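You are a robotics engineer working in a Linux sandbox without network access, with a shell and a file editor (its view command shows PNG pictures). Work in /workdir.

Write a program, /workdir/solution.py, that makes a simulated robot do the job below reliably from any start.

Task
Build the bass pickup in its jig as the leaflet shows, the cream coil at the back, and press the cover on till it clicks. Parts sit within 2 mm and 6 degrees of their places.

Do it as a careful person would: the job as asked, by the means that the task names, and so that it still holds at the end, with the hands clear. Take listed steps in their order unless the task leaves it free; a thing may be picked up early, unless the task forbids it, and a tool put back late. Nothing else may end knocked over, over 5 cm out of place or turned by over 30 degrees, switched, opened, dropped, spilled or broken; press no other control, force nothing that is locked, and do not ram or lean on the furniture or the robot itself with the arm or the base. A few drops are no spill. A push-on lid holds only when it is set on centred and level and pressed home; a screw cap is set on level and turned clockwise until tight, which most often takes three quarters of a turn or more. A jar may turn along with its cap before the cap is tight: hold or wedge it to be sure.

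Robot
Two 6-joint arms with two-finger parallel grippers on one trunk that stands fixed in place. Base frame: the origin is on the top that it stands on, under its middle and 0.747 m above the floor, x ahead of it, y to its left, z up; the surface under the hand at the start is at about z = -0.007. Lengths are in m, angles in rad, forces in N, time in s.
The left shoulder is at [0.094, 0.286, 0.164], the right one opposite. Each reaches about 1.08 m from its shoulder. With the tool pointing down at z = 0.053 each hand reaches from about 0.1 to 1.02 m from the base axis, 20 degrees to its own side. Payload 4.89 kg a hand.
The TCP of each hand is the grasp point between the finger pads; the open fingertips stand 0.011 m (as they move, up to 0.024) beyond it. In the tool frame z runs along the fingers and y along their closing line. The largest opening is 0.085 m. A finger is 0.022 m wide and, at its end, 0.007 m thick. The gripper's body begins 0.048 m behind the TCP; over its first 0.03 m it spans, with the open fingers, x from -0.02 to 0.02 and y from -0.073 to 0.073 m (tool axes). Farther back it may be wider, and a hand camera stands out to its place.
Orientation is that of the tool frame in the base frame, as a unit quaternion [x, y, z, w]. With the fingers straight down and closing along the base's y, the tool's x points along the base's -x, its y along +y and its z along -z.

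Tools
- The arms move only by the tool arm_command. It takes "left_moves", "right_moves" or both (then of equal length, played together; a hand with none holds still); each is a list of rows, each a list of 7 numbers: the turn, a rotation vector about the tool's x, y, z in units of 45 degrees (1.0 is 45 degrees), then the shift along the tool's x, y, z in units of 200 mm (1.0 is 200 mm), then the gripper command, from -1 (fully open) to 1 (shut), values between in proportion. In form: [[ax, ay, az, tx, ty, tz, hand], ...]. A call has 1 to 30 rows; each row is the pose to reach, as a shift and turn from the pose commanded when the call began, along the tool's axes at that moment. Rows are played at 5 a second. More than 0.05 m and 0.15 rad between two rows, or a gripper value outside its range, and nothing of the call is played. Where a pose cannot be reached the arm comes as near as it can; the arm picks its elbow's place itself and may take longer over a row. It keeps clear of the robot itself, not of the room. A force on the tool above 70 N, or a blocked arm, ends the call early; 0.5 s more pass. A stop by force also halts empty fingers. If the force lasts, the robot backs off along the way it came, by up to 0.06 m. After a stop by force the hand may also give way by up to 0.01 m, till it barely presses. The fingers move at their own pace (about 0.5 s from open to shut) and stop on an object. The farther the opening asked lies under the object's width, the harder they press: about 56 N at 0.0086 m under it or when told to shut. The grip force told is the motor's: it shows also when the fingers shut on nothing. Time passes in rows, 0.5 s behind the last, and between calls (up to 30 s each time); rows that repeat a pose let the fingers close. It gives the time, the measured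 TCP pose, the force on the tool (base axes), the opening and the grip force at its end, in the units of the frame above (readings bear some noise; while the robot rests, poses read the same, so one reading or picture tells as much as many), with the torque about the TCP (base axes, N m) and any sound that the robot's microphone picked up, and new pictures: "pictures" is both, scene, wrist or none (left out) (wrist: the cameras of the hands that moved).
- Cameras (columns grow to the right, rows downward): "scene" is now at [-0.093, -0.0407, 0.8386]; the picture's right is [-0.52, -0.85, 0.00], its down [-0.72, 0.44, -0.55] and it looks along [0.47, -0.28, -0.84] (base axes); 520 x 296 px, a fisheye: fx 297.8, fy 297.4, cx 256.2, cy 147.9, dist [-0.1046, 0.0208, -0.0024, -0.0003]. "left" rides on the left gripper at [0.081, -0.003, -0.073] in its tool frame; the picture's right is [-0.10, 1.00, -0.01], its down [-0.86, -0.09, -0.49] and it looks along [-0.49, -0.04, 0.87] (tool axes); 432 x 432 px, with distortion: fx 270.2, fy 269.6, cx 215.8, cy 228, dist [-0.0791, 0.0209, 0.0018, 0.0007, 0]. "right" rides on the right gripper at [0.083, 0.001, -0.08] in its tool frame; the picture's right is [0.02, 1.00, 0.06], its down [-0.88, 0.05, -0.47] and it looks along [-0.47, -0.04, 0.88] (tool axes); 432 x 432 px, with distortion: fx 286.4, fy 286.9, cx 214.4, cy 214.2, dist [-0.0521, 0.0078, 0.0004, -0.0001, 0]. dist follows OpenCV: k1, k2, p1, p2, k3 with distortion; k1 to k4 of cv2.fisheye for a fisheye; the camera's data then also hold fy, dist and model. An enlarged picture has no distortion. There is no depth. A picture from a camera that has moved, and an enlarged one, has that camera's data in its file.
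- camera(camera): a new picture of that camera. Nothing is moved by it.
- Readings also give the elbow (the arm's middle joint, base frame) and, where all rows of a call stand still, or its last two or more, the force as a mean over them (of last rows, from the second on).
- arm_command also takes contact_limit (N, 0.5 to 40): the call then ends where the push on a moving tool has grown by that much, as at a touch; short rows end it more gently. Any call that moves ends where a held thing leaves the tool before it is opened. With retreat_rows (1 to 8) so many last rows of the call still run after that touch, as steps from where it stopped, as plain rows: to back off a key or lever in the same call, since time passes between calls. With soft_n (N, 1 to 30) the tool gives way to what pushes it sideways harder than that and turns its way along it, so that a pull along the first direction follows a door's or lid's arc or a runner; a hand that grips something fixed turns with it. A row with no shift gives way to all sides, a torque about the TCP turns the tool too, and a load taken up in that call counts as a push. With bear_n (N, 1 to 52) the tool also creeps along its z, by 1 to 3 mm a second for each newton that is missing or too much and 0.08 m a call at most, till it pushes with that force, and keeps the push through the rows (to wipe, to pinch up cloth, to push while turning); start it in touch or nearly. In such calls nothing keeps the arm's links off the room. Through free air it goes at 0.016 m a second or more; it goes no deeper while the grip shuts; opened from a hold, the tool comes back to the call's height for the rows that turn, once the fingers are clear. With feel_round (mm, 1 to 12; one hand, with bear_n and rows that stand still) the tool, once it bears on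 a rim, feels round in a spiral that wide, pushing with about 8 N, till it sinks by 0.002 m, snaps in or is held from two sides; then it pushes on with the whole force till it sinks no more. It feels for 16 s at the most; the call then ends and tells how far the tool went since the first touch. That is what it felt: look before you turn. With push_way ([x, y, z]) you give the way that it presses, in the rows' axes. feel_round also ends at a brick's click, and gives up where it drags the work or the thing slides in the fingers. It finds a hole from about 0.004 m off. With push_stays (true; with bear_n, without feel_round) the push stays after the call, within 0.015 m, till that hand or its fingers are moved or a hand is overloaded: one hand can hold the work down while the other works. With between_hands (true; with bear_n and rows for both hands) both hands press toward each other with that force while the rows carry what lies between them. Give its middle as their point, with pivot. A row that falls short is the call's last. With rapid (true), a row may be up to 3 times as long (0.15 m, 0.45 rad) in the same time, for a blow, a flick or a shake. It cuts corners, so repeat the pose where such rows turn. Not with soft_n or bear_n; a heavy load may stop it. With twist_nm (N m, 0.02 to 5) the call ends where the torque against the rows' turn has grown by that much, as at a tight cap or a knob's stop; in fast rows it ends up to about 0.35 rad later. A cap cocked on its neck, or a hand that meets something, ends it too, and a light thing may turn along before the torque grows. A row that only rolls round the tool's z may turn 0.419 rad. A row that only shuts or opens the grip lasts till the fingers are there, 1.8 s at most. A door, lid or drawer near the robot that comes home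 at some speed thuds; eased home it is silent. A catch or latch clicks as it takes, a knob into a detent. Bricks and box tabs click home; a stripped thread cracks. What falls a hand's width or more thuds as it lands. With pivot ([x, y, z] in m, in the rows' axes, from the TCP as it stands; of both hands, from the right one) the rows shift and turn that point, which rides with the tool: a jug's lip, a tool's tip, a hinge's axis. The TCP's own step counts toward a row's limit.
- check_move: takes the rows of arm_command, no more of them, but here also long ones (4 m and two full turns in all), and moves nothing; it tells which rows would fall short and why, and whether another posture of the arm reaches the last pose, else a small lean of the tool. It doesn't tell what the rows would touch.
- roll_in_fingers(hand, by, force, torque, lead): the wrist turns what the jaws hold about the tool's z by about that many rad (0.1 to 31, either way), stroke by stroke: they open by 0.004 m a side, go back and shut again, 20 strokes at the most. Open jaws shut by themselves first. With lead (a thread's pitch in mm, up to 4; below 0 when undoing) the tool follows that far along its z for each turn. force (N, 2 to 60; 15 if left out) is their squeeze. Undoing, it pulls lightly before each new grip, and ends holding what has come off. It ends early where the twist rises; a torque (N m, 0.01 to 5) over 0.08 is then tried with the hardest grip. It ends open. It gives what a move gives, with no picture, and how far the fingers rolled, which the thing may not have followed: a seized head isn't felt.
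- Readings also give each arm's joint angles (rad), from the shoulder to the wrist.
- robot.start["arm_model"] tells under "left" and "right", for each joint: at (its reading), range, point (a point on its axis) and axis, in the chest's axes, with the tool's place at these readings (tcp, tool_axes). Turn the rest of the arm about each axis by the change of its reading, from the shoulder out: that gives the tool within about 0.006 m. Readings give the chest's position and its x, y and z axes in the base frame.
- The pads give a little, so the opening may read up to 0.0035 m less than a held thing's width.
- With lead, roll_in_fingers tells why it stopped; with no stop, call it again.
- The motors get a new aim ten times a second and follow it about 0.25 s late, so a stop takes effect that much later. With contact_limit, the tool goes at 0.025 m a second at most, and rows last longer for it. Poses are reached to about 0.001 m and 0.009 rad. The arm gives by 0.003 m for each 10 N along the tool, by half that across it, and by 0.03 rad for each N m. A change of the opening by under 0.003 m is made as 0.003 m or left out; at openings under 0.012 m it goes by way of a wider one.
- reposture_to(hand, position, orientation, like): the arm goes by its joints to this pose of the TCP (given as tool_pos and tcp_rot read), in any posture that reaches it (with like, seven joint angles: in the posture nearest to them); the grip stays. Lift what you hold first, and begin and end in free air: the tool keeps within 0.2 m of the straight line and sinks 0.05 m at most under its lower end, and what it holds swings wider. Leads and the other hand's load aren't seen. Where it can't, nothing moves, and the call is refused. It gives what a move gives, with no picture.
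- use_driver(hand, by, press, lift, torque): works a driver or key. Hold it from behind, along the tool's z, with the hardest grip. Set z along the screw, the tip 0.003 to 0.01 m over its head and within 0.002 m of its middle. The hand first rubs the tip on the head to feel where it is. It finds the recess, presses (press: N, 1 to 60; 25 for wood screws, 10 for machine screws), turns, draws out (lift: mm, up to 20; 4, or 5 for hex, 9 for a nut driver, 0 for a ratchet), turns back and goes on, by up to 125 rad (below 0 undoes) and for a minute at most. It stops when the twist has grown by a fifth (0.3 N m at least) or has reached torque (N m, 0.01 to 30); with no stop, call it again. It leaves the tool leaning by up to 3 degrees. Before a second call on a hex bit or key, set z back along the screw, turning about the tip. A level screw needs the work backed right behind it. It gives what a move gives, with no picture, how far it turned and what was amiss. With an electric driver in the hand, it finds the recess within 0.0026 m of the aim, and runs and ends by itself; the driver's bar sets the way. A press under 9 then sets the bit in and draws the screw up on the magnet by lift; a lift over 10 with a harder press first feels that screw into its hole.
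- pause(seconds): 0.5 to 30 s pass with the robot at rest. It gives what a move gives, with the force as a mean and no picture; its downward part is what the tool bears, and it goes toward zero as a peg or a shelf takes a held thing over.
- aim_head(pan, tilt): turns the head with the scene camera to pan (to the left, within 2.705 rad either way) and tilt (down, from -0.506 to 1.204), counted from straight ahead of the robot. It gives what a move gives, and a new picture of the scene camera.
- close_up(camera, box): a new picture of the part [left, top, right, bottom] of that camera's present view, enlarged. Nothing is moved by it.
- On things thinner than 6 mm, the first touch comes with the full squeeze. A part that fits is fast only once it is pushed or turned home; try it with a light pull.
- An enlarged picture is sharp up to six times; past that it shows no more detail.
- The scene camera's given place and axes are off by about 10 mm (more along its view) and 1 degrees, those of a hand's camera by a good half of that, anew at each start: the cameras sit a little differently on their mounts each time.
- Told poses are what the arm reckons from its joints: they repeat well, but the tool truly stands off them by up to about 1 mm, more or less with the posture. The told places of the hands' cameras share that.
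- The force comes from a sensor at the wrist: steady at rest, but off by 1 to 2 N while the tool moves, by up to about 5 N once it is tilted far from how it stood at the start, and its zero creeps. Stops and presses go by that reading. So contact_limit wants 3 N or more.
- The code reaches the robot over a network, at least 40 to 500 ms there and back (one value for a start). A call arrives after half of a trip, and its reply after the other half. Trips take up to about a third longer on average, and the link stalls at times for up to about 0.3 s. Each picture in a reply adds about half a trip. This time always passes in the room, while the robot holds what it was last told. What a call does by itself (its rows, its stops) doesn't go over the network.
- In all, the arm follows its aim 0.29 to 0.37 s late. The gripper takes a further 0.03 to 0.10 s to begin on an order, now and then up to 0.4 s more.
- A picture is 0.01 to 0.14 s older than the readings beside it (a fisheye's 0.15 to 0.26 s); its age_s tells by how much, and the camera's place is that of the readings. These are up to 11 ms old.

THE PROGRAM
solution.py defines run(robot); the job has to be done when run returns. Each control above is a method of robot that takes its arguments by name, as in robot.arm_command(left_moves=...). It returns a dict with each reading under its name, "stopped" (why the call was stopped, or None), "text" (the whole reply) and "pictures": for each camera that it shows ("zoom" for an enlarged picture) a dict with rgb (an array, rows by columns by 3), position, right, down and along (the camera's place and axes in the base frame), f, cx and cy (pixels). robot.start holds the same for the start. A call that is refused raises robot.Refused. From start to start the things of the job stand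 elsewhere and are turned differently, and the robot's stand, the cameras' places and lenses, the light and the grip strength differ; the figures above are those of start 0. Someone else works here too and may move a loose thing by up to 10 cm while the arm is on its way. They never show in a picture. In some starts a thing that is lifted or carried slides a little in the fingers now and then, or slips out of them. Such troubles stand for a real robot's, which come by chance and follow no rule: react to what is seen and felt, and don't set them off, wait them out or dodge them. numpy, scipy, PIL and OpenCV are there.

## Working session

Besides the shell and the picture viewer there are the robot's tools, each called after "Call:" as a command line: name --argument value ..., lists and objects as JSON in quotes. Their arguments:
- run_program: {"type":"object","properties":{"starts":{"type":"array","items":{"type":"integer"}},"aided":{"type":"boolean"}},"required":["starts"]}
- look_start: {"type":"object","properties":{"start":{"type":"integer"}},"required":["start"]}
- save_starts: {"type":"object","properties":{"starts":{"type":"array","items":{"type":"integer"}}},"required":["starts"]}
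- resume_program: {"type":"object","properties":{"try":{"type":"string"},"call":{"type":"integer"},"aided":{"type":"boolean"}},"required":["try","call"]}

Start 0 reads:
time_s: 0.0
left_tool_pos: [0.53, 0.4009, 0.2969]
left_tcp_rot: [0.0, 1.0, -0.001, -0.001]
left_force: [-0.1, 0.1, -0.1]
left_moment: [-0.01, -0.01, 0.01]
left_opening: 0.0851
left_gripper_force: 0.0
left_joint angles: [-0.25, -0.089, 0.0, 1.782, 1.689, 1.569, -0.248]
left_elbow: [0.0252, 0.4039, 0.5871]
right_tool_pos: [0.554, -0.0892, 0.2803]
right_tcp_rot: [0.0, 1.0, 0.001, 0.001]
right_force: [0.1, -0.3, 0.0]
right_moment: [0.04, 0.01, 0.0]
right_opening: 0.0851
right_gripper_force: 0.1
right_joint angles: [0.363, 0.215, 0.0, 1.501, 1.719, 1.571, 0.361]
right_elbow: [0.1419, -0.3811, 0.5791]
chest position: [-0.0, -0.0, 0.1642]
chest axes: [[1.0, -0.0002, 0.0], [0.0002, 1.0, 0.0], [0.0, 0.0, 1.0]]
head pan, tilt: [-0.546, 0.993]
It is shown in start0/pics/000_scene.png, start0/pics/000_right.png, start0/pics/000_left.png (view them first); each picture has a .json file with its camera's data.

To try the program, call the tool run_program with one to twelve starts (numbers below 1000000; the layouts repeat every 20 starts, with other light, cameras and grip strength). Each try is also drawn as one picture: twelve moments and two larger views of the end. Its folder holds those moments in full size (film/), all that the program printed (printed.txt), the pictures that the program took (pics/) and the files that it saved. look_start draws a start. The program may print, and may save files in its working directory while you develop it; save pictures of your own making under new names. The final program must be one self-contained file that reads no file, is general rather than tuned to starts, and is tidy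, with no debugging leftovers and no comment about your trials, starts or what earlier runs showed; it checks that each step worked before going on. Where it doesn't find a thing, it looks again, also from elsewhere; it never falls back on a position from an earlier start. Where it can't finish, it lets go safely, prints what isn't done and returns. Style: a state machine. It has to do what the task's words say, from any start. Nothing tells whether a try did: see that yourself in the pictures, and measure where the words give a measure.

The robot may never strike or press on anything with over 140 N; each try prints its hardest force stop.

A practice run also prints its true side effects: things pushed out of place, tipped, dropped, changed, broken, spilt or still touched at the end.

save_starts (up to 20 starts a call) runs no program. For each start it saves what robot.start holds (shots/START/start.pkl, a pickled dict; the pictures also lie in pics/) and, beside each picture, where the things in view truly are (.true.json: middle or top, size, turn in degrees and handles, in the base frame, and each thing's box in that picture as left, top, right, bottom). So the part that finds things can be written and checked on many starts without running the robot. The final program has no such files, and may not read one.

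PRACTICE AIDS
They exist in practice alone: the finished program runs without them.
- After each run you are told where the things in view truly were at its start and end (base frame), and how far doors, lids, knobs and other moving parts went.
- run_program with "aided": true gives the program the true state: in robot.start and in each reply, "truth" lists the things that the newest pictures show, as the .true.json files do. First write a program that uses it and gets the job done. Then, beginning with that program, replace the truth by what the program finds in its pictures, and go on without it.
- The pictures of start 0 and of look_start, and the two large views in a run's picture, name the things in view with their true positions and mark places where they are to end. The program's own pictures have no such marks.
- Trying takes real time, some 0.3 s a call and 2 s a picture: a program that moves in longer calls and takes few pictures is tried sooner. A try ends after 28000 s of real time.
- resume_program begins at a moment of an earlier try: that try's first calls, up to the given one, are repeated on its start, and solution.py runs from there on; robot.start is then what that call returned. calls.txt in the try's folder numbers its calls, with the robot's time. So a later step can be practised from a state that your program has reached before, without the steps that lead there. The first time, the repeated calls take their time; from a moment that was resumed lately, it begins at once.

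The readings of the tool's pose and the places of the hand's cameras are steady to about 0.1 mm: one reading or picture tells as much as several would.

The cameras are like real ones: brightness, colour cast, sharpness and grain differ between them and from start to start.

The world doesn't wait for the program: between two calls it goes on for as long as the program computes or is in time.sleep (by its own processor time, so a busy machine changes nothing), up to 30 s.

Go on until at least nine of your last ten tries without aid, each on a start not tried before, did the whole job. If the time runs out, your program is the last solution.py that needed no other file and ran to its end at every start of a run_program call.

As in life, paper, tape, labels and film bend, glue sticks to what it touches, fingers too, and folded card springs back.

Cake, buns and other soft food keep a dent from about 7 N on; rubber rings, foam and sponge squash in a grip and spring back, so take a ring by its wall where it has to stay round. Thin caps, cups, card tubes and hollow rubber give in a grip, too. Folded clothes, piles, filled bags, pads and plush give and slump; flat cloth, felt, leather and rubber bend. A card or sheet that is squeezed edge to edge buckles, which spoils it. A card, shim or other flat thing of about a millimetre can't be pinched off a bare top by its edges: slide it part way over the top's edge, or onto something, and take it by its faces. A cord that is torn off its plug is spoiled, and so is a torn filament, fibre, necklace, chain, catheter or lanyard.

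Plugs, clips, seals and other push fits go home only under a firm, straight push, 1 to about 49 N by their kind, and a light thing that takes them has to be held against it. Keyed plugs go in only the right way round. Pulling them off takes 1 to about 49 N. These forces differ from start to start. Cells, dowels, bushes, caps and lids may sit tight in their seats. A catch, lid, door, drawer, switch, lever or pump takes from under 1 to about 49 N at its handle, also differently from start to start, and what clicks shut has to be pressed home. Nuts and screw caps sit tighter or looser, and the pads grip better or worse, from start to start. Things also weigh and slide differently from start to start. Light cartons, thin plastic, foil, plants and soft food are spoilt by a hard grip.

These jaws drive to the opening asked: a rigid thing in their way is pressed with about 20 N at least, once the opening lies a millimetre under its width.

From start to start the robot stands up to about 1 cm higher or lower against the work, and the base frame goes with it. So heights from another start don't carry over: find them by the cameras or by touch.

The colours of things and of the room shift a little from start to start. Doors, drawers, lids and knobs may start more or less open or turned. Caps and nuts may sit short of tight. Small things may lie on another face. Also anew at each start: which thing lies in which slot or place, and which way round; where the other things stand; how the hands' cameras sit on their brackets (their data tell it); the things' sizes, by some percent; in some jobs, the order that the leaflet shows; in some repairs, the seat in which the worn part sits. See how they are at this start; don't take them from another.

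```bash
cd /workdir; ls -laR . | head -50; for f in start0/pics/*.json; do echo $f; cat $f; echo; done; nproc; free -g
```

```text
.:
total 16
drwxr-xr-x  4 agent agent 4096 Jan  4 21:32 .
drwxr-xr-x 22 root  root  4096 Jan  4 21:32 ..
drwxr-xr-x  2 agent agent 4096 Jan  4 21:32 pics
drwxr-xr-x  3 agent agent 4096 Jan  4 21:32 start0

./pics:
total 8
drwxr-xr-x 2 agent agent 4096 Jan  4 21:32 .
drwxr-xr-x 4 agent agent 4096 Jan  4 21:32 ..

./start0:
total 12
drwxr-xr-x 3 agent agent 4096 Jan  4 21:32 .
drwxr-xr-x 4 agent agent 4096 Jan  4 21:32 ..
drwxr-xr-x 2 agent agent 4096 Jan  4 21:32 pics

./start0/pics:
total 784
drwxr-xr-x 2 agent agent   4096 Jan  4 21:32 .
drwxr-xr-x 3 agent agent   4096 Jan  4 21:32 ..
-rw-r--r-- 1 agent agent    274 Jan  1  1970 000_left.json
-rw-r--r-- 1 agent agent 266074 Jan  1  1970 000_left.png
-rw-r--r-- 1 agent agent    278 Jan  1  1970 000_right.json
-rw-r--r-- 1 agent agent 271166 Jan  1  1970 000_right.png
-rw-r--r-- 1 agent agent    278 Jan  1  1970 000_scene.json
-rw-r--r-- 1 agent agent 239534 Jan  1  1970 000_scene.png
start0/pics/000_left.json
{"position": [0.4481, 0.3983, 0.3696], "right": [0.0988, 0.9951, 0.01], "down": [0.865, -0.0908, 0.4934], "along": [0.4919, -0.0402, -0.8698], "f": 270.2, "cx": 215.8, "cy": 228.0, "fy": 269.6, "dist": [-0.0791, 0.0209, 0.0018, 0.0007, 0], "model": "radial", "age_s": 0.039}
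start0/pics/000_right.json
{"position": [0.4706, -0.089, 0.3595], "right": [-0.0203, 0.9982, -0.0559], "down": [0.8818, 0.0443, 0.4694], "along": [0.471, -0.0397, -0.8813], "f": 286.4, "cx": 214.4, "cy": 214.2, "fy": 286.9, "dist": [-0.0521, 0.0078, 0.0004, -0.0001, 0], "model": "radial", "age_s": 0.048}
start0/pics/000_scene.json
{"position": [-0.093, -0.0407, 0.8386], "right": [-0.5199, -0.8542, 0.0], "down": [-0.7154, 0.4354, -0.5464], "along": [0.4667, -0.2841, -0.8375], "f": 297.8, "cx": 256.2, "cy": 147.9, "fy": 297.4, "dist": [-0.1046, 0.0208, -0.0024, -0.0003], "model": "fisheye", "age_s": 0.229}
2
               total        used        free      shared  buff/cache   available
Mem:               3           0           3           0           0           3
Swap:              0           0           0
```

View /workdir/start0/pics/000_scene.png

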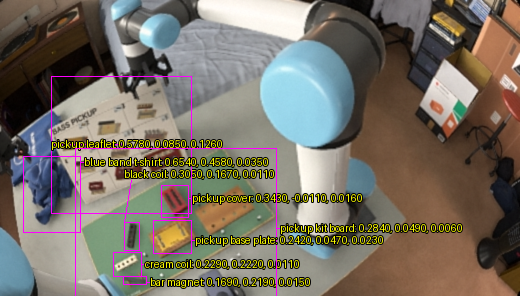

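View /workdir/start0/pics/000_right.png

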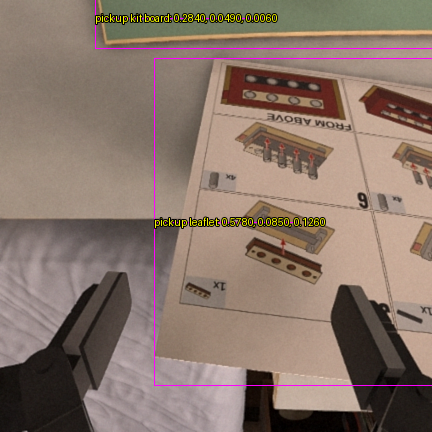

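View /workdir/start0/pics/000_left.png

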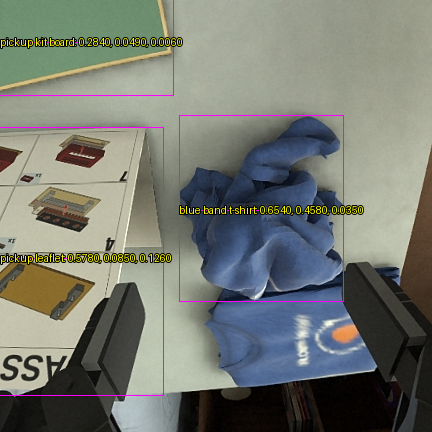

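Call:
save_starts --starts '[0,1,2,3,4,5,6,7]'

```text
shots/0: start.pkl, pics/000_scene.true.json, pics/000_right.true.json, pics/000_left.true.json
shots/1: start.pkl, pics/000_scene.true.json, pics/000_right.true.json, pics/000_left.true.json
shots/2: start.pkl, pics/000_scene.true.json, pics/000_right.true.json, pics/000_left.true.json
shots/3: start.pkl, pics/000_scene.true.json, pics/000_right.true.json, pics/000_left.true.json
shots/4: start.pkl, pics/000_scene.true.json, pics/000_right.true.json, pics/000_left.true.json
shots/5: start.pkl, pics/000_scene.true.json, pics/000_right.true.json, pics/000_left.true.json
shots/6: start.pkl, pics/000_scene.true.json, pics/000_right.true.json, pics/000_left.true.json
shots/7: start.pkl, pics/000_scene.true.json, pics/000_right.true.json, pics/000_left.true.json
```

Call:
look_start --start 0

```text
time_s: 0.0
left_tool_pos: [0.53, 0.4009, 0.2969]
left_tcp_rot: [0.0, 1.0, -0.001, -0.001]
left_force: [-0.1, 0.1, -0.1]
left_moment: [-0.01, -0.01, 0.01]
left_opening: 0.0851
left_gripper_force: 0.0
left_joint angles: [-0.25, -0.089, 0.0, 1.782, 1.689, 1.569, -0.248]
left_elbow: [0.0252, 0.4039, 0.5871]
right_tool_pos: [0.554, -0.0892, 0.2803]
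right_tcp_rot: [0.0, 1.0, 0.001, 0.001]
right_force: [0.1, -0.3, 0.0]
right_moment: [0.04, 0.01, 0.0]
right_opening: 0.0851
right_gripper_force: 0.1
right_joint angles: [0.363, 0.215, 0.0, 1.501, 1.719, 1.571, 0.361]
right_elbow: [0.1419, -0.3811, 0.5791]
chest position: [-0.0, -0.0, 0.1642]
chest axes: [[1.0, -0.0002, 0.0], [0.0002, 1.0, 0.0], [0.0, 0.0, 1.0]]
head pan, tilt: [-0.546, 0.993]
pictures: runs/002_start0/pics/000_scene.png, runs/002_start0/pics/000_right.png, runs/002_start0/pics/000_left.png
```

```bash
cd /workdir; for f in shots/0/pics/*.true.json; do echo $f; cat $f; echo; done; python3 -c "
import pickle
d=pickle.load(open('shots/0/start.pkl','rb'))
for k,v in d.items():
    if k!='pictures': print(k,repr(v))
for k,v in d['pictures'].items():
    print(k,{a:(b if a!='rgb' else b.shape) for a,b in v.items()})
"; python3 -c "import cv2,scipy,numpy,sys;print(cv2.__version__,scipy.__version__,numpy.__version__,sys.version)"; pip list 2>/dev/null
```

```text
shots/0/pics/000_left.true.json
{"time_s": 0.0, "things": [{"name": "bar magnet", "centre": [0.169, 0.219, 0.015], "size": [0.07, 0.011, 0.007], "yaw": -121.0, "tilt": 0, "foot_top_z": [0.011, 0.018]}, {"name": "cream coil", "centre": [0.229, 0.222, 0.011], "size": [0.079, 0.021, 0.013], "yaw": -87.0, "tilt": 0, "foot_top_z": [0.005, 0.017]}, {"name": "black coil", "centre": [0.305, 0.167, 0.011], "size": [0.079, 0.021, 0.013], "yaw": -32.0, "tilt": 0, "foot_top_z": [0.005, 0.017]}, {"name": "pickup cover", "centre": [0.343, -0.011, 0.016], "size": [0.087, 0.049, 0.023], "yaw": -175.0, "tilt": 0, "foot_top_z": [0.005, 0.028]}, {"name": "pickup leaflet", "centre": [0.578, 0.085, 0.126], "size": [0.42, 0.193, 0.265], "yaw": -95.0, "tilt": 0, "foot_top_z": [-0.007, 0.259], "box": [-18, 127, 163, 395]}, {"name":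 "blue band t-shirt", "centre": [0.654, 0.458, 0.035], "corners": [[0.598, 0.333, -0.002], [0.746, 0.398, 0.048], [0.713, 0.566, 0.014], [0.511, 0.522, -0.004]], "top_z": 0.124, "own_corners": [[0.639, 0.569, -0.005], [0.677, 0.442, -0.005], [0.526, 0.545, -0.005], [0.713, 0.533, -0.006]], "lies_open": 0.13, "neck": [0.629, 0.331, -0.004], "box": [179, 115, 343, 301]}, {"name": "pickup kit board", "centre": [0.284, 0.049, 0.006], "size": [0.591, 0.305, 0.026], "yaw": -87.0, "tilt": 0, "foot_top_z": [-0.007, 0.019], "box": [-16, -6, 173, 95]}, {"name": "pickup base plate", "centre": [0.242, 0.047, 0.023], "size": [0.096, 0.054, 0.015], "yaw": -87.0, "tilt": 0, "foot_top_z": [0.016, 0.031]}]}
shots/0/pics/000_right.true.json
{"time_s": 0.0, "things": [{"name": "bar magnet", "centre": [0.169, 0.219, 0.015], "size": [0.07, 0.011, 0.007], "yaw": -121.0, "tilt": 0, "foot_top_z": [0.011, 0.018]}, {"name": "cream coil", "centre": [0.229, 0.222, 0.011], "size": [0.079, 0.021, 0.013], "yaw": -87.0, "tilt": 0, "foot_top_z": [0.005, 0.017]}, {"name": "black coil", "centre": [0.305, 0.167, 0.011], "size": [0.079, 0.021, 0.013], "yaw": -32.0, "tilt": 0, "foot_top_z": [0.005, 0.017]}, {"name": "pickup cover", "centre": [0.343, -0.011, 0.016], "size": [0.087, 0.049, 0.023], "yaw": -175.0, "tilt": 0, "foot_top_z": [0.005, 0.028]}, {"name": "pickup leaflet", "centre": [0.578, 0.085, 0.126], "size": [0.42, 0.193, 0.265], "yaw": -95.0, "tilt": 0, "foot_top_z": [-0.007, 0.259], "box": [154, 58, 436, 385]}, {"name": "blue band t-shirt", "centre": [0.654, 0.458, 0.035], "corners": [[0.598, 0.333, -0.002], [0.746, 0.398, 0.048], [0.713, 0.566, 0.014], [0.511, 0.522, -0.004]], "top_z": 0.124, "own_corners": [[0.639, 0.569, -0.005], [0.677, 0.442, -0.005], [0.526, 0.545, -0.005], [0.713, 0.533, -0.006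]], "lies_open": 0.13, "neck": [0.629, 0.331, -0.004]}, {"name": "pickup kit board", "centre": [0.284, 0.049, 0.006], "size": [0.591, 0.305, 0.026], "yaw": -87.0, "tilt": 0, "foot_top_z": [-0.007, 0.019], "box": [95, -9, 436, 48]}, {"name": "pickup base plate", "centre": [0.242, 0.047, 0.023], "size": [0.096, 0.054, 0.015], "yaw": -87.0, "tilt": 0, "foot_top_z": [0.016, 0.031]}]}
shots/0/pics/000_scene.true.json
{"time_s": 0.0, "things": [{"name": "bar magnet", "centre": [0.169, 0.219, 0.015], "size": [0.07, 0.011, 0.007], "yaw": -121.0, "tilt": 0, "foot_top_z": [0.011, 0.018], "box": [123, 276, 146, 284]}, {"name": "cream coil", "centre": [0.229, 0.222, 0.011], "size": [0.079, 0.021, 0.013], "yaw": -87.0, "tilt": 0, "foot_top_z": [0.005, 0.017], "box": [113, 252, 141, 276]}, {"name": "black coil", "centre": [0.305, 0.167, 0.011], "size": [0.079, 0.021, 0.013], "yaw": -32.0, "tilt": 0, "foot_top_z": [0.005, 0.017], "box": [124, 222, 139, 250]}, {"name": "pickup cover", "centre": [0.343, -0.011, 0.016], "size": [0.087, 0.049, 0.023], "yaw": -175.0, "tilt": 0, "foot_top_z": [0.005, 0.028], "box": [161, 185, 188, 217]}, {"name": "pickup leaflet", "centre": [0.578, 0.085, 0.126], "size": [0.42, 0.193, 0.265], "yaw": -95.0, "tilt": 0, "foot_top_z": [-0.007, 0.259], "box": [51, 76, 191, 213]}, {"name": "blue band t-shirt", "centre": [0.654, 0.458, 0.035], "corners": [[0.598, 0.333, -0.002], [0.746, 0.398, 0.048], [0.713, 0.566, 0.014], [0.511, 0.522, -0.004]], "top_z": 0.124, "own_corners": [[0.639, 0.569, -0.005], [0.677, 0.442, -0.005], [0.526, 0.545, -0.005], [0.713, 0.533, -0.006]], "lies_open": 0.13, "neck": [0.629, 0.331, -0.004], "box": [23, 156, 80, 232]}, {"name": "pickup kit board", "centre": [0.284, 0.049, 0.006], "size": [0.591, 0.305, 0.026], "yaw": -87.0, "tilt":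 0, "foot_top_z": [-0.007, 0.019], "box": [75, 148, 276, 313]}, {"name": "pickup base plate", "centre": [0.242, 0.047, 0.023], "size": [0.096, 0.054, 0.015], "yaw": -87.0, "tilt": 0, "foot_top_z": [0.016, 0.031], "box": [153, 220, 191, 253]}]}
stopped None
text 'time_s: 0.0\nleft_tool_pos: [0.53, 0.4009, 0.2969]\nleft_tcp_rot: [0.0, 1.0, -0.001, -0.001]\nleft_force: [-0.1, 0.1, -0.1]\nleft_moment: [-0.01, -0.01, 0.01]\nleft_opening: 0.0851\nleft_gripper_force: 0.0\nleft_joint angles: [-0.25, -0.089, 0.0, 1.782, 1.689, 1.569, -0.248]\nleft_elbow: [0.0252, 0.4039, 0.5871]\nright_tool_pos: [0.554, -0.0892, 0.2803]\nright_tcp_rot: [0.0, 1.0, 0.001, 0.001]\nright_force: [0.1, -0.3, 0.0]\nright_moment: [0.04, 0.01, 0.0]\nright_opening: 0.0851\nright_gripper_force: 0.1\nright_joint angles: [0.363, 0.215, 0.0, 1.501, 1.719, 1.571, 0.361]\nright_elbow: [0.1419, -0.3811, 0.5791]\nchest position: [-0.0, -0.0, 0.1642]\nchest axes: [[1.0, -0.0002, 0.0], [0.0002, 1.0, 0.0], [0.0, 0.0, 1.0]]\nhead pan, tilt: [-0.546, 0.993]'
time_s 0.0
left_tool_pos [0.53, 0.4009, 0.2969]
left_tcp_rot [0.0, 1.0, -0.001, -0.001]
left_force [-0.1, 0.1, -0.1]
left_moment [-0.01, -0.01, 0.01]
left_opening 0.0851
left_gripper_force 0.0
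left_joint angles [-0.25, -0.089, 0.0, 1.782, 1.689, 1.569, -0.248]
left_elbow [0.0252, 0.4039, 0.5871]
right_tool_pos [0.554, -0.0892, 0.2803]
right_tcp_rot [0.0, 1.0, 0.001, 0.001]
right_force [0.1, -0.3, 0.0]
right_moment [0.04, 0.01, 0.0]
right_opening 0.0851
right_gripper_force 0.1
right_joint angles [0.363, 0.215, 0.0, 1.501, 1.719, 1.571, 0.361]
right_elbow [0.1419, -0.3811, 0.5791]
chest position [-0.0, -0.0, 0.1642]
chest axes [[1.0, -0.0002, 0.0], [0.0002, 1.0, 0.0], [0.0, 0.0, 1.0]]
head pan, tilt [-0.546, 0.993]
arm_model {'left': {'at': [-0.24958, -0.08901, 0.00017, 1.78216, 1.69018, 1.56957, -0.24853], 'range': [[-2.96706, 2.96706], [-1.65806, 1.95477], [0.0, 0.0], [0.03491, 2.86234], [-1.15192, 4.76475], [-2.96706, 2.96706], [-3.05433, 3.05433]], 'point': [[0.06, 0.42, 0.0], [0.0941, 0.2863, 0.0], [0.0941, 0.2863, 0.0], [0.0251, 0.4039, 0.4234], [0.4022, 0.5, 0.3755], [0.4335, 0.3769, 0.3755], [0.5302, 0.4014, 0.2752]], 'axis': [[0.0, 0.0, -1.0], [-0.247, 0.969, 0.0], [0.0, 0.0, 0.0], [-0.247, 0.969, 0.0], [0.247, -0.969, 0.0], [0.969, 0.247, -0.003], [0.0026, 0.0019, 1.0]], 'slides': [False, False, False, False, False, False, False], 'tcp': [0.5298, 0.4011, 0.1332], 'tool_axes': [[-1.0, -0.0009, 0.0026], [-0.0009, 1.0, -0.0019], [-0.0026, -0.0019, -1.0]]}, 'right': {'at': [0.36268, 0.21537, 0.0, 1.50151, 1.71897, 1.56992, 0.36181], 'range': [[-2.96706, 2.96706], [-1.65806, 1.95477], [0.0, 0.0], [0.03491, 2.86234], [-1.15192, 4.76475], [-2.96706, 2.96706], [-3.05433, 3.05433]], 'point': [[0.06, -0.42, 0.0], [0.011, -0.291, 0.0], [0.011, -0.291, 0.0], [0.1425, -0.3812, 0.4152], [0.5051, -0.2437, 0.3581], [0.46, -0.1249, 0.3581], [0.5537, -0.0893, 0.2583]], 'axis': [[0.0, 0.0, 1.0], [-0.3547, 0.935, 0.0], [0.0, 0.0, 0.0], [-0.3547, 0.935, 0.0], [0.3547, -0.935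, 0.0], [-0.935, -0.3547, -0.0019], [0.0015, 0.0015, -1.0]], 'slides': [False, False, False, False, False, False, False], 'tcp': [0.5539, -0.0891, 0.1162], 'tool_axes': [[-1.0, -0.0008, -0.0015], [-0.0008, 1.0, 0.0015], [0.0015, 0.0015, -1.0]]}}
scene {'position': array([-0.093 , -0.0407,  0.8386]), 'right': array([-0.5199, -0.8542,  0.    ]), 'down': array([-0.7154,  0.4354, -0.5464]), 'along': array([ 0.4667, -0.2841, -0.8375]), 'f': 297.8, 'cx': 256.2, 'cy': 147.9, 'fy': 297.4, 'dist': array([-0.1046,  0.0208, -0.0024, -0.0003]), 'model': 'fisheye', 'age_s': 0.229, 'rgb': (296, 520, 3)}
right {'position': array([ 0.4706, -0.089 ,  0.3595]), 'right': array([-0.0203,  0.9982, -0.0559]), 'down': array([0.8818, 0.0443, 0.4694]), 'along': array([ 0.471 , -0.0397, -0.8813]), 'f': 286.4, 'cx': 214.4, 'cy': 214.2, 'fy': 286.9, 'dist': array([-0.0521,  0.0078,  0.0004, -0.0001,  0.    ]), 'model': 'radial', 'age_s': 0.048, 'rgb': (432, 432, 3)}
left {'position': array([0.4481, 0.3983, 0.3696]), 'right': array([0.0988, 0.9951, 0.01  ]), 'down': array([ 0.865 , -0.0908,  0.4934]), 'along': array([ 0.4919, -0.0402, -0.8698]), 'f': 270.2, 'cx': 215.8, 'cy': 228.0, 'fy': 269.6, 'dist': array([-0.0791,  0.0209,  0.0018,  0.0007,  0.    ]), 'model': 'radial', 'age_s': 0.039, 'rgb': (432, 432, 3)}
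4.12.0 1.16.1 2.3.5 3.13.15 (main, Aug  5 2026, 12:25:43) [GCC 15.3.0]
```

```bash
cd /workdir; python3 -c "
from PIL import Image
W=Image.new('RGB',(520*3,296*3))
for i in range(8):
    W.paste(Image.open(f'shots/{i}/pics/000_scene.png'),((i%3)*520,(i//3)*296))
W.save('pics/m.png')
"; for i in 1 2 3 4 5 6 7; do cat shots/$i/pics/000_scene.true.json; echo; done
```

```text
{"time_s": 0.0, "things": [{"name": "bar magnet", "centre": [0.159, 0.186, 0.016], "size": [0.073, 0.011, 0.007], "yaw": 93.0, "tilt": 0, "foot_top_z": [0.012, 0.02], "box": [238, 186, 262, 199]}, {"name": "cream coil", "centre": [0.21, 0.139, 0.012], "size": [0.082, 0.021, 0.013], "yaw": -117.0, "tilt": 0, "foot_top_z": [0.006, 0.019], "box": [262, 173, 282, 199]}, {"name": "black coil", "centre": [0.274, 0.204, 0.012], "size": [0.082, 0.021, 0.013], "yaw": -84.0, "tilt": 0, "foot_top_z": [0.006, 0.019], "box": [251, 153, 277, 169]}, {"name": "pole piece", "centre": [0.392, -0.104, 0.018], "size": [0.009, 0.009, 0.024], "yaw": -121.0, "tilt": 0, "foot_top_z": [0.006, 0.03]}, {"name": "pole piece", "centre": [0.357, -0.043, 0.018], "size": [0.009, 0.009, 0.024], "yaw": -78.0, "tilt": 0, "foot_top_z": [0.006, 0.03]}, {"name": "pole piece", "centre": [0.357, -0.072, 0.018], "size": [0.009, 0.009, 0.024], "yaw": -167.0, "tilt": 0, "foot_top_z": [0.006, 0.03]}, {"name": "pole piece", "centre": [0.324, -0.033, 0.018], "size": [0.009, 0.009, 0.024], "yaw": -81.0, "tilt": 0, "foot_top_z": [0.006, 0.03]}, {"name": "pickup cover", "centre": [0.328, 0.056, 0.018], "size": [0.09, 0.051, 0.024], "yaw": -165.0, "tilt": 0, "foot_top_z": [0.006, 0.03], "box": [301, 151, 323, 183]}, {"name": "pickup leaflet", "centre": [0.549, 0.075, 0.127], "size": [0.42, 0.193, 0.265], "yaw": -83.0, "tilt": 0, "foot_top_z": [-0.006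, 0.26], "box": [266, 38, 412, 161]}, {"name": "blue band t-shirt", "centre": [0.628, 0.448, 0.036], "corners": [[0.577, 0.32, -0.001], [0.722, 0.393, 0.048], [0.681, 0.559, 0.015], [0.482, 0.505, -0.003]], "top_z": 0.125, "own_corners": [[0.608, 0.558, -0.004], [0.652, 0.433, -0.005], [0.496, 0.528, -0.004], [0.683, 0.525, -0.005]], "lies_open": 0.13, "neck": [0.609, 0.32, -0.003], "box": [216, 38, 281, 91]}, {"name": "pickup kit board", "centre": [0.278, 0.022, 0.008], "size": [0.612, 0.316, 0.027], "yaw": -84.0, "tilt": 0, "foot_top_z": [-0.006, 0.021], "box": [209, 115, 403, 271]}, {"name": "pickup base plate", "centre": [0.235, 0.017, 0.025], "size": [0.099, 0.055, 0.016], "yaw": -84.0, "tilt": 0, "foot_top_z": [0.017, 0.033], "box": [292, 183, 328, 212]}]}
{"time_s": 0.0, "things": [{"name": "bar magnet", "centre": [0.253, 0.156, 0.021], "size": [0.074, 0.012, 0.007], "yaw": 87.0, "tilt": 0, "foot_top_z": [0.017, 0.024], "box": [142, 160, 164, 172]}, {"name": "cream coil", "centre": [0.316, 0.152, 0.017], "size": [0.083, 0.022, 0.014], "yaw": -93.0, "tilt": 0, "foot_top_z": [0.01, 0.024], "box": [136, 140, 161, 156]}, {"name": "black coil", "centre": [0.418, 0.055, 0.017], "size": [0.083, 0.022, 0.014], "yaw": 113.0, "tilt": 0, "foot_top_z": [0.01, 0.024], "box": [155, 99, 177, 121]}, {"name": "pole piece", "centre": [0.477, -0.19, 0.022], "size": [0.009, 0.009, 0.025], "yaw": -7.0, "tilt": 0, "foot_top_z": [0.01, 0.035]}, {"name": "pole piece", "centre": [0.415, -0.171, 0.022], "size": [0.009, 0.009, 0.025], "yaw": -33.0, "tilt": 0, "foot_top_z": [0.01, 0.035]}, {"name": "pickup cover", "centre": [0.45, -0.087, 0.022], "size": [0.091, 0.052, 0.024], "yaw": 88.0, "tilt": 0, "foot_top_z": [0.01, 0.034], "box": [186, 72, 218, 97]}, {"name": "pickup leaflet", "centre":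 [0.631, -0.051, 0.131], "size": [0.42, 0.193, 0.265], "yaw": -93.0, "tilt": 0, "foot_top_z": [-0.002, 0.264], "box": [92, -20, 241, 100]}, {"name": "blue band t-shirt", "centre": [0.766, 0.332, 0.04], "corners": [[0.696, 0.214, 0.003], [0.851, 0.263, 0.053], [0.836, 0.434, 0.019], [0.63, 0.412, 0.001]], "top_z": 0.129, "own_corners": [[0.763, 0.445, 0.0], [0.787, 0.314, 0.0], [0.648, 0.432, 0.0], [0.832, 0.401, -0.001]], "lies_open": 0.13, "neck": [0.727, 0.209, 0.001], "box": [61, 40, 120, 110]}]}
{"time_s": 0.0, "things": [{"name": "bar magnet", "centre": [0.226, 0.191, 0.017], "size": [0.072, 0.011, 0.007], "yaw": -103.0, "tilt": 0, "foot_top_z": [0.013, 0.021], "box": [145, 245, 168, 254]}, {"name": "cream coil", "centre": [0.231, 0.129, 0.013], "size": [0.081, 0.021, 0.013], "yaw": -145.0, "tilt": 0, "foot_top_z": [0.007, 0.02], "box": [163, 233, 187, 255]}, {"name": "black coil", "centre": [0.336, 0.174, 0.013], "size": [0.081, 0.021, 0.013], "yaw": -97.0, "tilt": 0, "foot_top_z": [0.007, 0.02], "box": [142, 211, 168, 225]}, {"name": "pole piece", "centre": [0.435, -0.036, 0.019], "size": [0.009, 0.009, 0.024], "yaw": 127.0, "tilt": 0, "foot_top_z": [0.007, 0.031]}, {"name": "pole piece", "centre": [0.459, 0.073, 0.019], "size": [0.009, 0.009, 0.024], "yaw": -23.0, "tilt": 0, "foot_top_z": [0.007, 0.031]}, {"name": "pickup cover", "centre": [0.361, 0.013, 0.018], "size": [0.088, 0.05, 0.024], "yaw": -159.0, "tilt": 0, "foot_top_z": [0.007, 0.03], "box": [184, 183, 214, 214]}, {"name": "pickup leaflet", "centre": [0.584, -0.018, 0.128], "size": [0.42, 0.193, 0.265], "yaw": -96.0, "tilt": 0, "foot_top_z": [-0.005, 0.261], "box": [118, 72, 255, 180]}, {"name": "blue band t-shirt", "centre": [0.734, 0.339, 0.037], "corners": [[0.657, 0.225, 0.0], [0.814, 0.265, 0.05],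 [0.81, 0.436, 0.016], [0.604, 0.426, -0.002]], "top_z": 0.126, "own_corners": [[0.738, 0.451, -0.003], [0.754, 0.32, -0.003], [0.622, 0.446, -0.003], [0.805, 0.403, -0.004]], "lies_open": 0.13, "neck": [0.688, 0.218, -0.002], "box": [82, 110, 133, 176]}]}
{"time_s": 0.0, "things": [{"name": "bar magnet", "centre": [0.136, 0.219, 0.013], "size": [0.072, 0.011, 0.007], "yaw": -84.0, "tilt": 0, "foot_top_z": [0.01, 0.017], "box": [166, 211, 190, 222]}, {"name": "cream coil", "centre": [0.198, 0.225, 0.01], "size": [0.082, 0.021, 0.013], "yaw": -84.0, "tilt": 0, "foot_top_z": [0.003, 0.016], "box": [162, 190, 191, 204]}, {"name": "black coil", "centre": [0.259, 0.231, 0.01], "size": [0.082, 0.021, 0.013], "yaw": -84.0, "tilt": 0, "foot_top_z": [0.003, 0.016], "box": [162, 172, 188, 185]}, {"name": "pickup cover", "centre": [0.331, 0.038, 0.015], "size": [0.089, 0.051, 0.024], "yaw": 174.0, "tilt": 0, "foot_top_z": [0.003, 0.027], "box": [226, 136, 245, 166]}, {"name": "blue band t-shirt", "centre": [0.612, 0.476, 0.033], "corners": [[0.562, 0.348, -0.004], [0.707, 0.421, 0.046], [0.666, 0.587, 0.012], [0.466, 0.534, -0.005]], "top_z": 0.123, "own_corners": [[0.592, 0.587, -0.007], [0.636, 0.462, -0.007], [0.48, 0.556, -0.007], [0.667, 0.554, -0.007]], "lies_open": 0.13, "neck": [0.594, 0.348, -0.005], "box": [93, 64, 154, 134]}, {"name": "pickup leaflet", "centre": [0.539, 0.077, 0.124], "size": [0.42, 0.193, 0.265], "yaw": -84.0, "tilt": 0, "foot_top_z": [-0.008, 0.257], "box": [138, 27, 288, 136]}, {"name": "folded band t-shirt", "centre": [0.882, 0.553, 0.021], "size": [0.286, 0.372, 0.02], "yaw": -173.0, "tilt": 0, "foot_top_z": [0.011, 0.031], "box": [83, 24, 156, 83]}, {"name": "folded band t-shirt", "centre": [0.875, 0.546, 0.001], "size": [0.286, 0.372, 0.02], "yaw":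 -176.0, "tilt": 0, "foot_top_z": [-0.012, 0.013], "box": [89, 36, 156, 86]}, {"name": "pickup kit board", "centre": [0.263, 0.05, 0.005], "size": [0.609, 0.314, 0.027], "yaw": -84.0, "tilt": 0, "foot_top_z": [-0.008, 0.018], "box": [140, 116, 344, 236]}]}
{"time_s": 0.0, "things": [{"name": "bar magnet", "centre": [0.218, 0.118, 0.014], "size": [0.072, 0.011, 0.007], "yaw": -84.0, "tilt": 0, "foot_top_z": [0.011, 0.018], "box": [210, 247, 233, 255]}, {"name": "cream coil", "centre": [0.288, 0.056, 0.011], "size": [0.081, 0.021, 0.013], "yaw": 90.0, "tilt": 0, "foot_top_z": [0.004, 0.017], "box": [227, 226, 252, 235]}, {"name": "black coil", "centre": [0.393, 0.067, 0.011], "size": [0.081, 0.021, 0.013], "yaw": -57.0, "tilt": 0, "foot_top_z": [0.004, 0.017], "box": [225, 196, 246, 213]}, {"name": "pole piece", "centre": [0.427, -0.284, 0.016], "size": [0.009, 0.009, 0.024], "yaw": -81.0, "tilt": 0, "foot_top_z": [0.004, 0.028]}, {"name": "pole piece", "centre": [0.457, -0.202, 0.016], "size": [0.009, 0.009, 0.024], "yaw": -71.0, "tilt": 0, "foot_top_z": [0.004, 0.028]}, {"name": "pole piece", "centre": [0.376, -0.372, 0.005], "size": [0.009, 0.009, 0.024], "yaw": -117.0, "tilt": 0, "foot_top_z": [-0.007, 0.017]}, {"name": "pole piece", "centre": [0.446, -0.154, 0.016], "size": [0.009, 0.009, 0.024], "yaw": -13.0, "tilt": 0, "foot_top_z": [0.004, 0.028]}, {"name": "pole piece", "centre": [0.391, -0.159, 0.016], "size": [0.009, 0.009, 0.024], "yaw": -153.0, "tilt": 0, "foot_top_z": [0.004, 0.028]}, {"name": "pickup cover", "centre": [0.456, -0.018, 0.016], "size": [0.088, 0.05, 0.024], "yaw": -73.0, "tilt": 0, "foot_top_z": [0.004, 0.028], "box": [244, 177, 273, 198]}, {"name": "pickup leaflet", "centre": [0.626, -0.01, 0.125], "size": [0.42, 0.193, 0.265], "yaw": -83.0, "tilt":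 0, "foot_top_z": [-0.007, 0.258], "box": [189, 89, 310, 183]}, {"name": "pickup kit board", "centre": [0.346, -0.048, 0.006], "size": [0.604, 0.311, 0.026], "yaw": -84.0, "tilt": 0, "foot_top_z": [-0.007, 0.019], "box": [182, 166, 366, 269]}, {"name": "pickup base plate", "centre": [0.304, -0.053, 0.023], "size": [0.098, 0.055, 0.016], "yaw": -84.0, "tilt": 0, "foot_top_z": [0.015, 0.031], "box": [257, 214, 288, 233]}]}
{"time_s": 0.0, "things": [{"name": "bar magnet", "centre": [0.225, 0.252, 0.02], "size": [0.075, 0.012, 0.008], "yaw": -84.0, "tilt": 0, "foot_top_z": [0.016, 0.024], "box": [202, 188, 226, 194]}, {"name": "cream coil", "centre": [0.289, 0.259, 0.016], "size": [0.085, 0.022, 0.014], "yaw": -84.0, "tilt": 0, "foot_top_z": [0.009, 0.023], "box": [203, 169, 230, 178]}, {"name": "black coil", "centre": [0.364, 0.198, 0.016], "size": [0.085, 0.022, 0.014], "yaw": 71.0, "tilt": 0, "foot_top_z": [0.009, 0.023], "box": [226, 147, 252, 164]}, {"name": "pole piece", "centre": [0.438, -0.075, 0.022], "size": [0.009, 0.009, 0.025], "yaw": -41.0, "tilt": 0, "foot_top_z": [0.009, 0.034]}, {"name": "pole piece", "centre": [0.471, -0.05, 0.022], "size": [0.009, 0.009, 0.025], "yaw": 64.0, "tilt": 0, "foot_top_z": [0.009, 0.034]}, {"name": "pole piece", "centre": [0.515, 0.085, 0.022], "size": [0.009, 0.009, 0.025], "yaw": 63.0, "tilt": 0, "foot_top_z": [0.009, 0.034]}, {"name": "pole piece", "centre": [0.377, -0.069, 0.022], "size": [0.009, 0.009, 0.025], "yaw": 80.0, "tilt": 0, "foot_top_z": [0.009, 0.034]}, {"name": "pickup cover", "centre": [0.437, 0.095, 0.022], "size": [0.092, 0.053, 0.025], "yaw": 38.0, "tilt": 0, "foot_top_z": [0.009, 0.034], "box": [259, 125, 287, 154]}, {"name": "pickup leaflet", "centre": [0.634, 0.107, 0.13], "size": [0.42, 0.193, 0.265], "yaw":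 -84.0, "tilt": 0, "foot_top_z": [-0.003, 0.263], "box": [211, 39, 343, 122]}, {"name": "pickup kit board", "centre": [0.357, 0.078, 0.011], "size": [0.63, 0.325, 0.028], "yaw": -84.0, "tilt": 0, "foot_top_z": [-0.003, 0.025], "box": [175, 122, 374, 209]}, {"name": "pickup base plate", "centre": [0.313, 0.073, 0.029], "size": [0.102, 0.057, 0.016], "yaw": -84.0, "tilt": 0, "foot_top_z": [0.021, 0.037], "box": [257, 164, 291, 181]}]}
{"time_s": 0.0, "things": [{"name": "bar magnet", "centre": [0.273, 0.193, 0.016], "size": [0.071, 0.011, 0.007], "yaw": -95.0, "tilt": 0, "foot_top_z": [0.012, 0.02], "box": [229, 144, 251, 156]}, {"name": "cream coil", "centre": [0.334, 0.187, 0.012], "size": [0.081, 0.021, 0.013], "yaw": -95.0, "tilt": 0, "foot_top_z": [0.006, 0.019], "box": [235, 126, 262, 142]}, {"name": "black coil", "centre": [0.391, 0.13, 0.012], "size": [0.081, 0.021, 0.013], "yaw": -55.0, "tilt": 0, "foot_top_z": [0.006, 0.019], "box": [259, 117, 286, 130]}, {"name": "pole piece", "centre": [0.377, 0.096, 0.018], "size": [0.009, 0.009, 0.024], "yaw": -55.0, "tilt": 0, "foot_top_z": [0.006, 0.03]}, {"name": "pole piece", "centre": [0.375, -0.095, 0.018], "size": [0.009, 0.009, 0.024], "yaw": 89.0, "tilt": 0, "foot_top_z": [0.006, 0.03]}, {"name": "pickup cover", "centre": [0.462, 0.041, 0.018], "size": [0.088, 0.05, 0.023], "yaw": 3.0, "tilt": 0, "foot_top_z": [0.006, 0.029], "box": [294, 98, 316, 128]}, {"name": "pickup leaflet", "centre": [0.64, -0.021, 0.127], "size": [0.42, 0.193, 0.265], "yaw": -95.0, "tilt": 0, "foot_top_z": [-0.005, 0.26], "box": [266, -1, 418, 125]}, {"name": "pickup kit board", "centre": [0.364, 0.005, 0.008], "size": [0.601, 0.31, 0.026], "yaw": -95.0, "tilt": 0, "foot_top_z": [-0.005, 0.021], "box": [199, 77, 399, 229]}, {"name": "pickup base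 plate", "centre": [0.322, 0.009, 0.025], "size": [0.098, 0.055, 0.016], "yaw": -95.0, "tilt": 0, "foot_top_z": [0.017, 0.033], "box": [286, 139, 322, 166]}, {"name": "blue band t-shirt", "centre": [0.788, 0.357, 0.036], "corners": [[0.715, 0.241, -0.001], [0.871, 0.285, 0.049], [0.862, 0.456, 0.015], [0.656, 0.441, -0.003]], "top_z": 0.125, "own_corners": [[0.79, 0.469, -0.004], [0.809, 0.338, -0.004], [0.674, 0.461, -0.004], [0.857, 0.422, -0.004]], "lies_open": 0.13, "neck": [0.746, 0.234, -0.002], "box": [210, 2, 274, 53]}]}
```

View /workdir/pics/m.png

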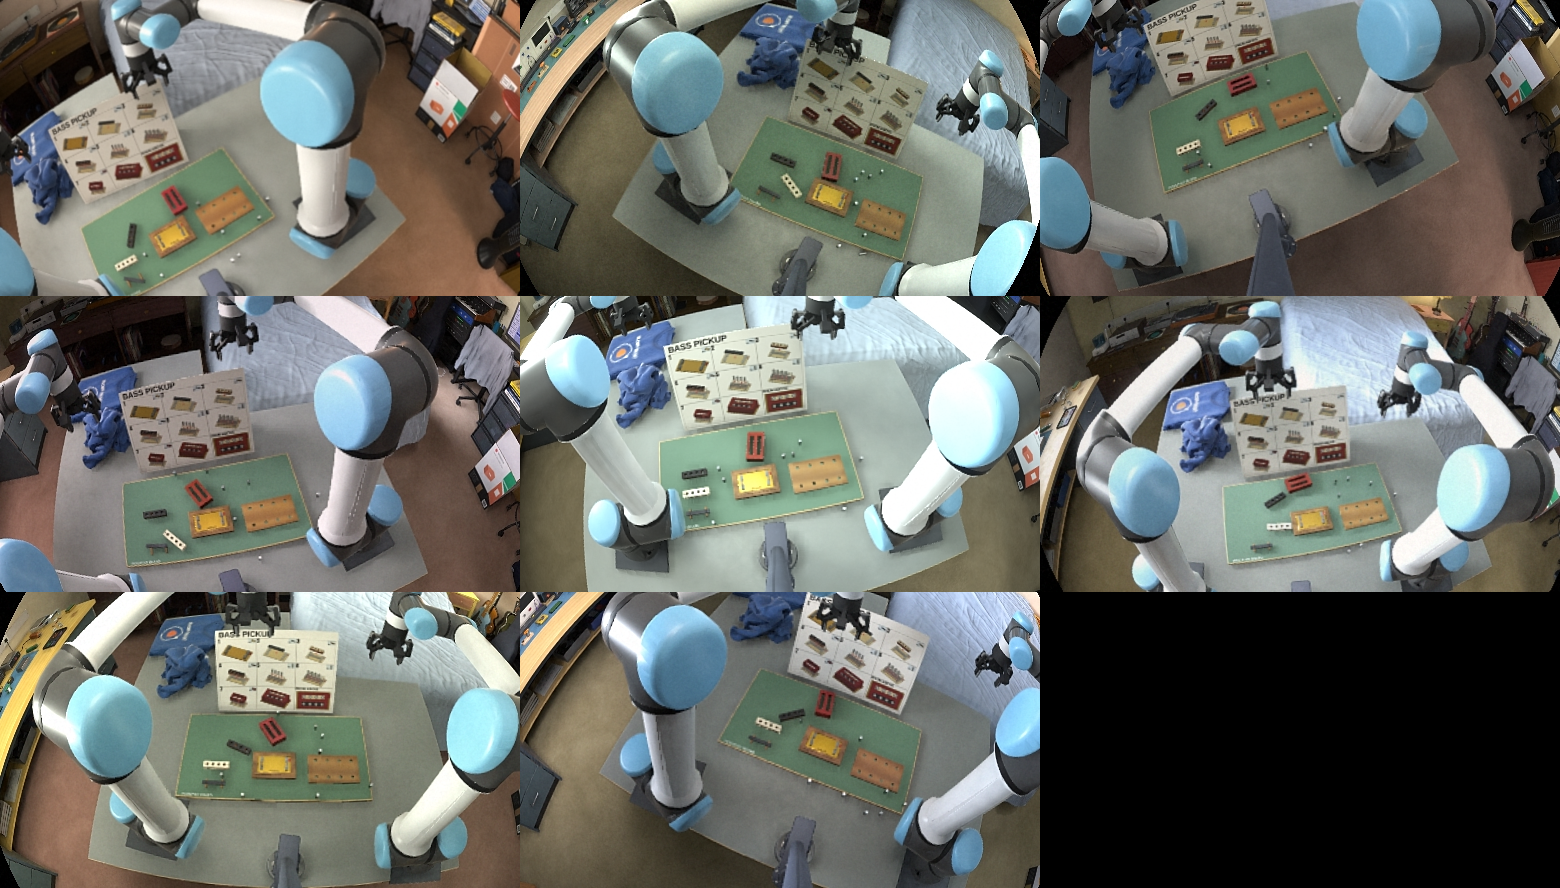

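```bash
cd /workdir; cat > solution.py <<'E'
import numpy as np, pickle
def run(robot):
    r=robot.aim_head(pan=0.1,tilt=1.0)
    print(r['text'])
    print(r.get('truth'))
    p=r['pictures']['scene']
    import cv2
    def proj(P):
        R=np.array([p['right'],p['down'],p['along']])
        q=R@(np.array(P)-p['position'])
        K=np.array([[p['f'],0,p['cx']],[0,p['fy'],p['cy']],[0,0,1]])
        uv,_=cv2.fisheye.projectPoints(q.reshape(1,1,3),np.zeros(3),np.zeros(3),K,np.array(p['dist']))
        return uv.ravel()
    out=[]
    for P,w in [([0.578,0.085,0.126],85),([0.6,0.19,0.17],42),([0.6,-0.02,0.17],42),([0.54,0.19,0.07],42),([0.54,-0.02,0.07],42),([0.28,0.05,0.0],120),([0.242,0.047,0.023],25),([0.23,0.2,0.01],40),([0.3,-0.1,0.01],50)]:
        u,v=proj(P)
        z=robot.close_up(camera='scene',box=[int(u-w),int(v-w*0.75),int(u+w),int(v+w*0.75)])
        print(z['text'])
        zz=z['pictures']['zoom']
        print({k:(v if k!='rgb' else v.shape) for k,v in zz.items()})
    print(z.get('truth'))
E
```

```text
(no output)
```

Call:
run_program --starts '[0]' --aided true

```text
start 0: the program ran to its end; ended at 3 s after 10 calls; force stops 0; side effects: none; picture: runs/003_start0/film.png
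truly, at the start (base frame, m): bar magnet middle [0.169, 0.219, 0.015], turned -121.0 degrees; cream coil middle [0.229, 0.222, 0.011], turned -87.0 degrees; black coil middle [0.305, 0.167, 0.011], turned -32.0 degrees; pickup cover middle [0.343, -0.011, 0.016], turned -175.0 degrees; pickup leaflet middle [0.578, 0.085, 0.126], turned -95.0 degrees; blue band t-shirt middle [0.654, 0.458, 0.035], its own corners (two of the hem, then the upper outer ends) [[0.639, 0.569, -0.005], [0.677, 0.442, -0.005], [0.526, 0.545, -0.005], [0.713, 0.533, -0.006]], the middle of its top edge [0.629, 0.331, -0.004], 13% lying open; pickup kit board middle [0.284, 0.049, 0.006], turned -87.0 degrees; pickup base plate middle [0.242, 0.047, 0.023], turned -87.0 degrees
truly, at the end (base frame, m): bar magnet middle [0.169, 0.219, 0.015], turned -121.0 degrees; cream coil middle [0.229, 0.222, 0.011], turned -87.0 degrees; black coil middle [0.305, 0.167, 0.011], turned -32.0 degrees; pole piece middle [0.162, -0.207, 0.016], turned -38.0 degrees; pole piece middle [0.295, -0.074, 0.016], turned -106.0 degrees; pole piece middle [0.178, -0.094, 0.016], turned 138.0 degrees; pole piece middle [0.205, -0.263, 0.005], turned -149.0 degrees; pickup cover middle [0.343, -0.011, 0.016], turned -175.0 degrees; pickup leaflet middle [0.578, 0.085, 0.126], turned -95.0 degrees; blue band t-shirt middle [0.654, 0.458, 0.035], its own corners (two of the hem, then the upper outer ends) [[0.639, 0.569, -0.005], [0.677, 0.442, -0.005], [0.526, 0.545, -0.005], [0.713, 0.533, -0.006]], the middle of its top edge [0.629, 0.331, -0.004], 13% lying open; pickup kit board middle [0.284, 0.049, 0.006], turned -87.0 degrees; pickup base plate middle [0.242, 0.047, 0.023], turned -87.0 degrees
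y([-0.0825,  0.0077,  0.838 ]), 'right': array([ 0.0986, -0.9951,  0.    ]), 'down': array([-0.8374, -0.083 , -0.5403]), 'along': array([ 0.5377,  0.0533, -0.8415]), 'f': 1754.8, 'cx': 597.6, 'cy': -87.9, 'age_s': 0.22, 'rgb': (520, 520, 3)}
4.78 times; it has an f, cx and cy of its own
{'position': array([-0.0825,  0.0077,  0.838 ]), 'right': array([ 0.0986, -0.9951,  0.    ]), 'down': array([-0.8374, -0.083 , -0.5403]), 'along': array([ 0.5377,  0.0533, -0.8415]), 'f': 1424.4, 'cx': 15.8, 'cy': 33.8, 'age_s': 0.226, 'rgb': (520, 520, 3)}
[{'name': 'bar magnet', 'centre': [0.169, 0.219, 0.015], 'size': [0.07, 0.011, 0.007], 'yaw': -121.0, 'tilt': 0, 'foot_top_z': [0.011, 0.018]}, {'name': 'cream coil', 'centre': [0.229, 0.222, 0.011], 'size': [0.079, 0.021, 0.013], 'yaw': -87.0, 'tilt': 0, 'foot_top_z': [0.005, 0.017]}, {'name': 'black coil', 'centre': [0.305, 0.167, 0.011], 'size': [0.079, 0.021, 0.013], 'yaw': -32.0, 'tilt': 0, 'foot_top_z': [0.005, 0.017]}, {'name': 'pole piece', 'centre': [0.162, -0.207, 0.016], 'size': [0.009, 0.009, 0.024], 'yaw': -38.0, 'tilt': 0, 'foot_top_z': [0.005, 0.028]}, {'name': 'pole piece', 'centre': [0.295, -0.074, 0.016], 'size': [0.009, 0.009, 0.024], 'yaw': -106.0, 'tilt': 0, 'foot_top_z': [0.005, 0.028]}, {'name': 'pole piece', 'centre': [0.178, -0.094, 0.016], 'size': [0.009, 0.009, 0.024], 'yaw': 138.0, 'tilt': 0, 'foot_top_z': [0.005, 0.028]}, {'name': 'pole piece', 'centre': [0.205, -0.263, 0.005], 'size': [0.009, 0.009, 0.024], 'yaw': -149.0, 'tilt': 0, 'foot_top_z': [-0.007, 0.017]}, {'name': 'pickup cover', 'centre': [0.343, -0.011, 0.016], 'size': [0.087, 0.049, 0.023], 'yaw': -175.0, 'tilt': 0, 'foot_top_z': [0.005, 0.028]}, {'name': 'pickup leaflet', 'centre': [0.578, 0.085, 0.126], 'size': [0.42, 0.193, 0.265], 'yaw': -95.0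, 'tilt': 0, 'foot_top_z': [-0.007, 0.259]}, {'name': 'blue band t-shirt', 'centre': [0.654, 0.458, 0.035], 'corners': [[0.598, 0.333, -0.002], [0.746, 0.398, 0.048], [0.713, 0.566, 0.014], [0.511, 0.522, -0.004]], 'top_z': 0.124, 'own_corners': [[0.639, 0.569, -0.005], [0.677, 0.442, -0.005], [0.526, 0.545, -0.005], [0.713, 0.533, -0.006]], 'lies_open': 0.13, 'neck': [0.629, 0.331, -0.004]}, {'name': 'pickup kit board', 'centre': [0.284, 0.049, 0.006], 'size': [0.591, 0.305, 0.026], 'yaw': -87.0, 'tilt': 0, 'foot_top_z': [-0.007, 0.019]}, {'name': 'pickup base plate', 'centre': [0.242, 0.047, 0.023], 'size': [0.096, 0.054, 0.015], 'yaw': -87.0, 'tilt': 0, 'foot_top_z': [0.016, 0.031]}]
```

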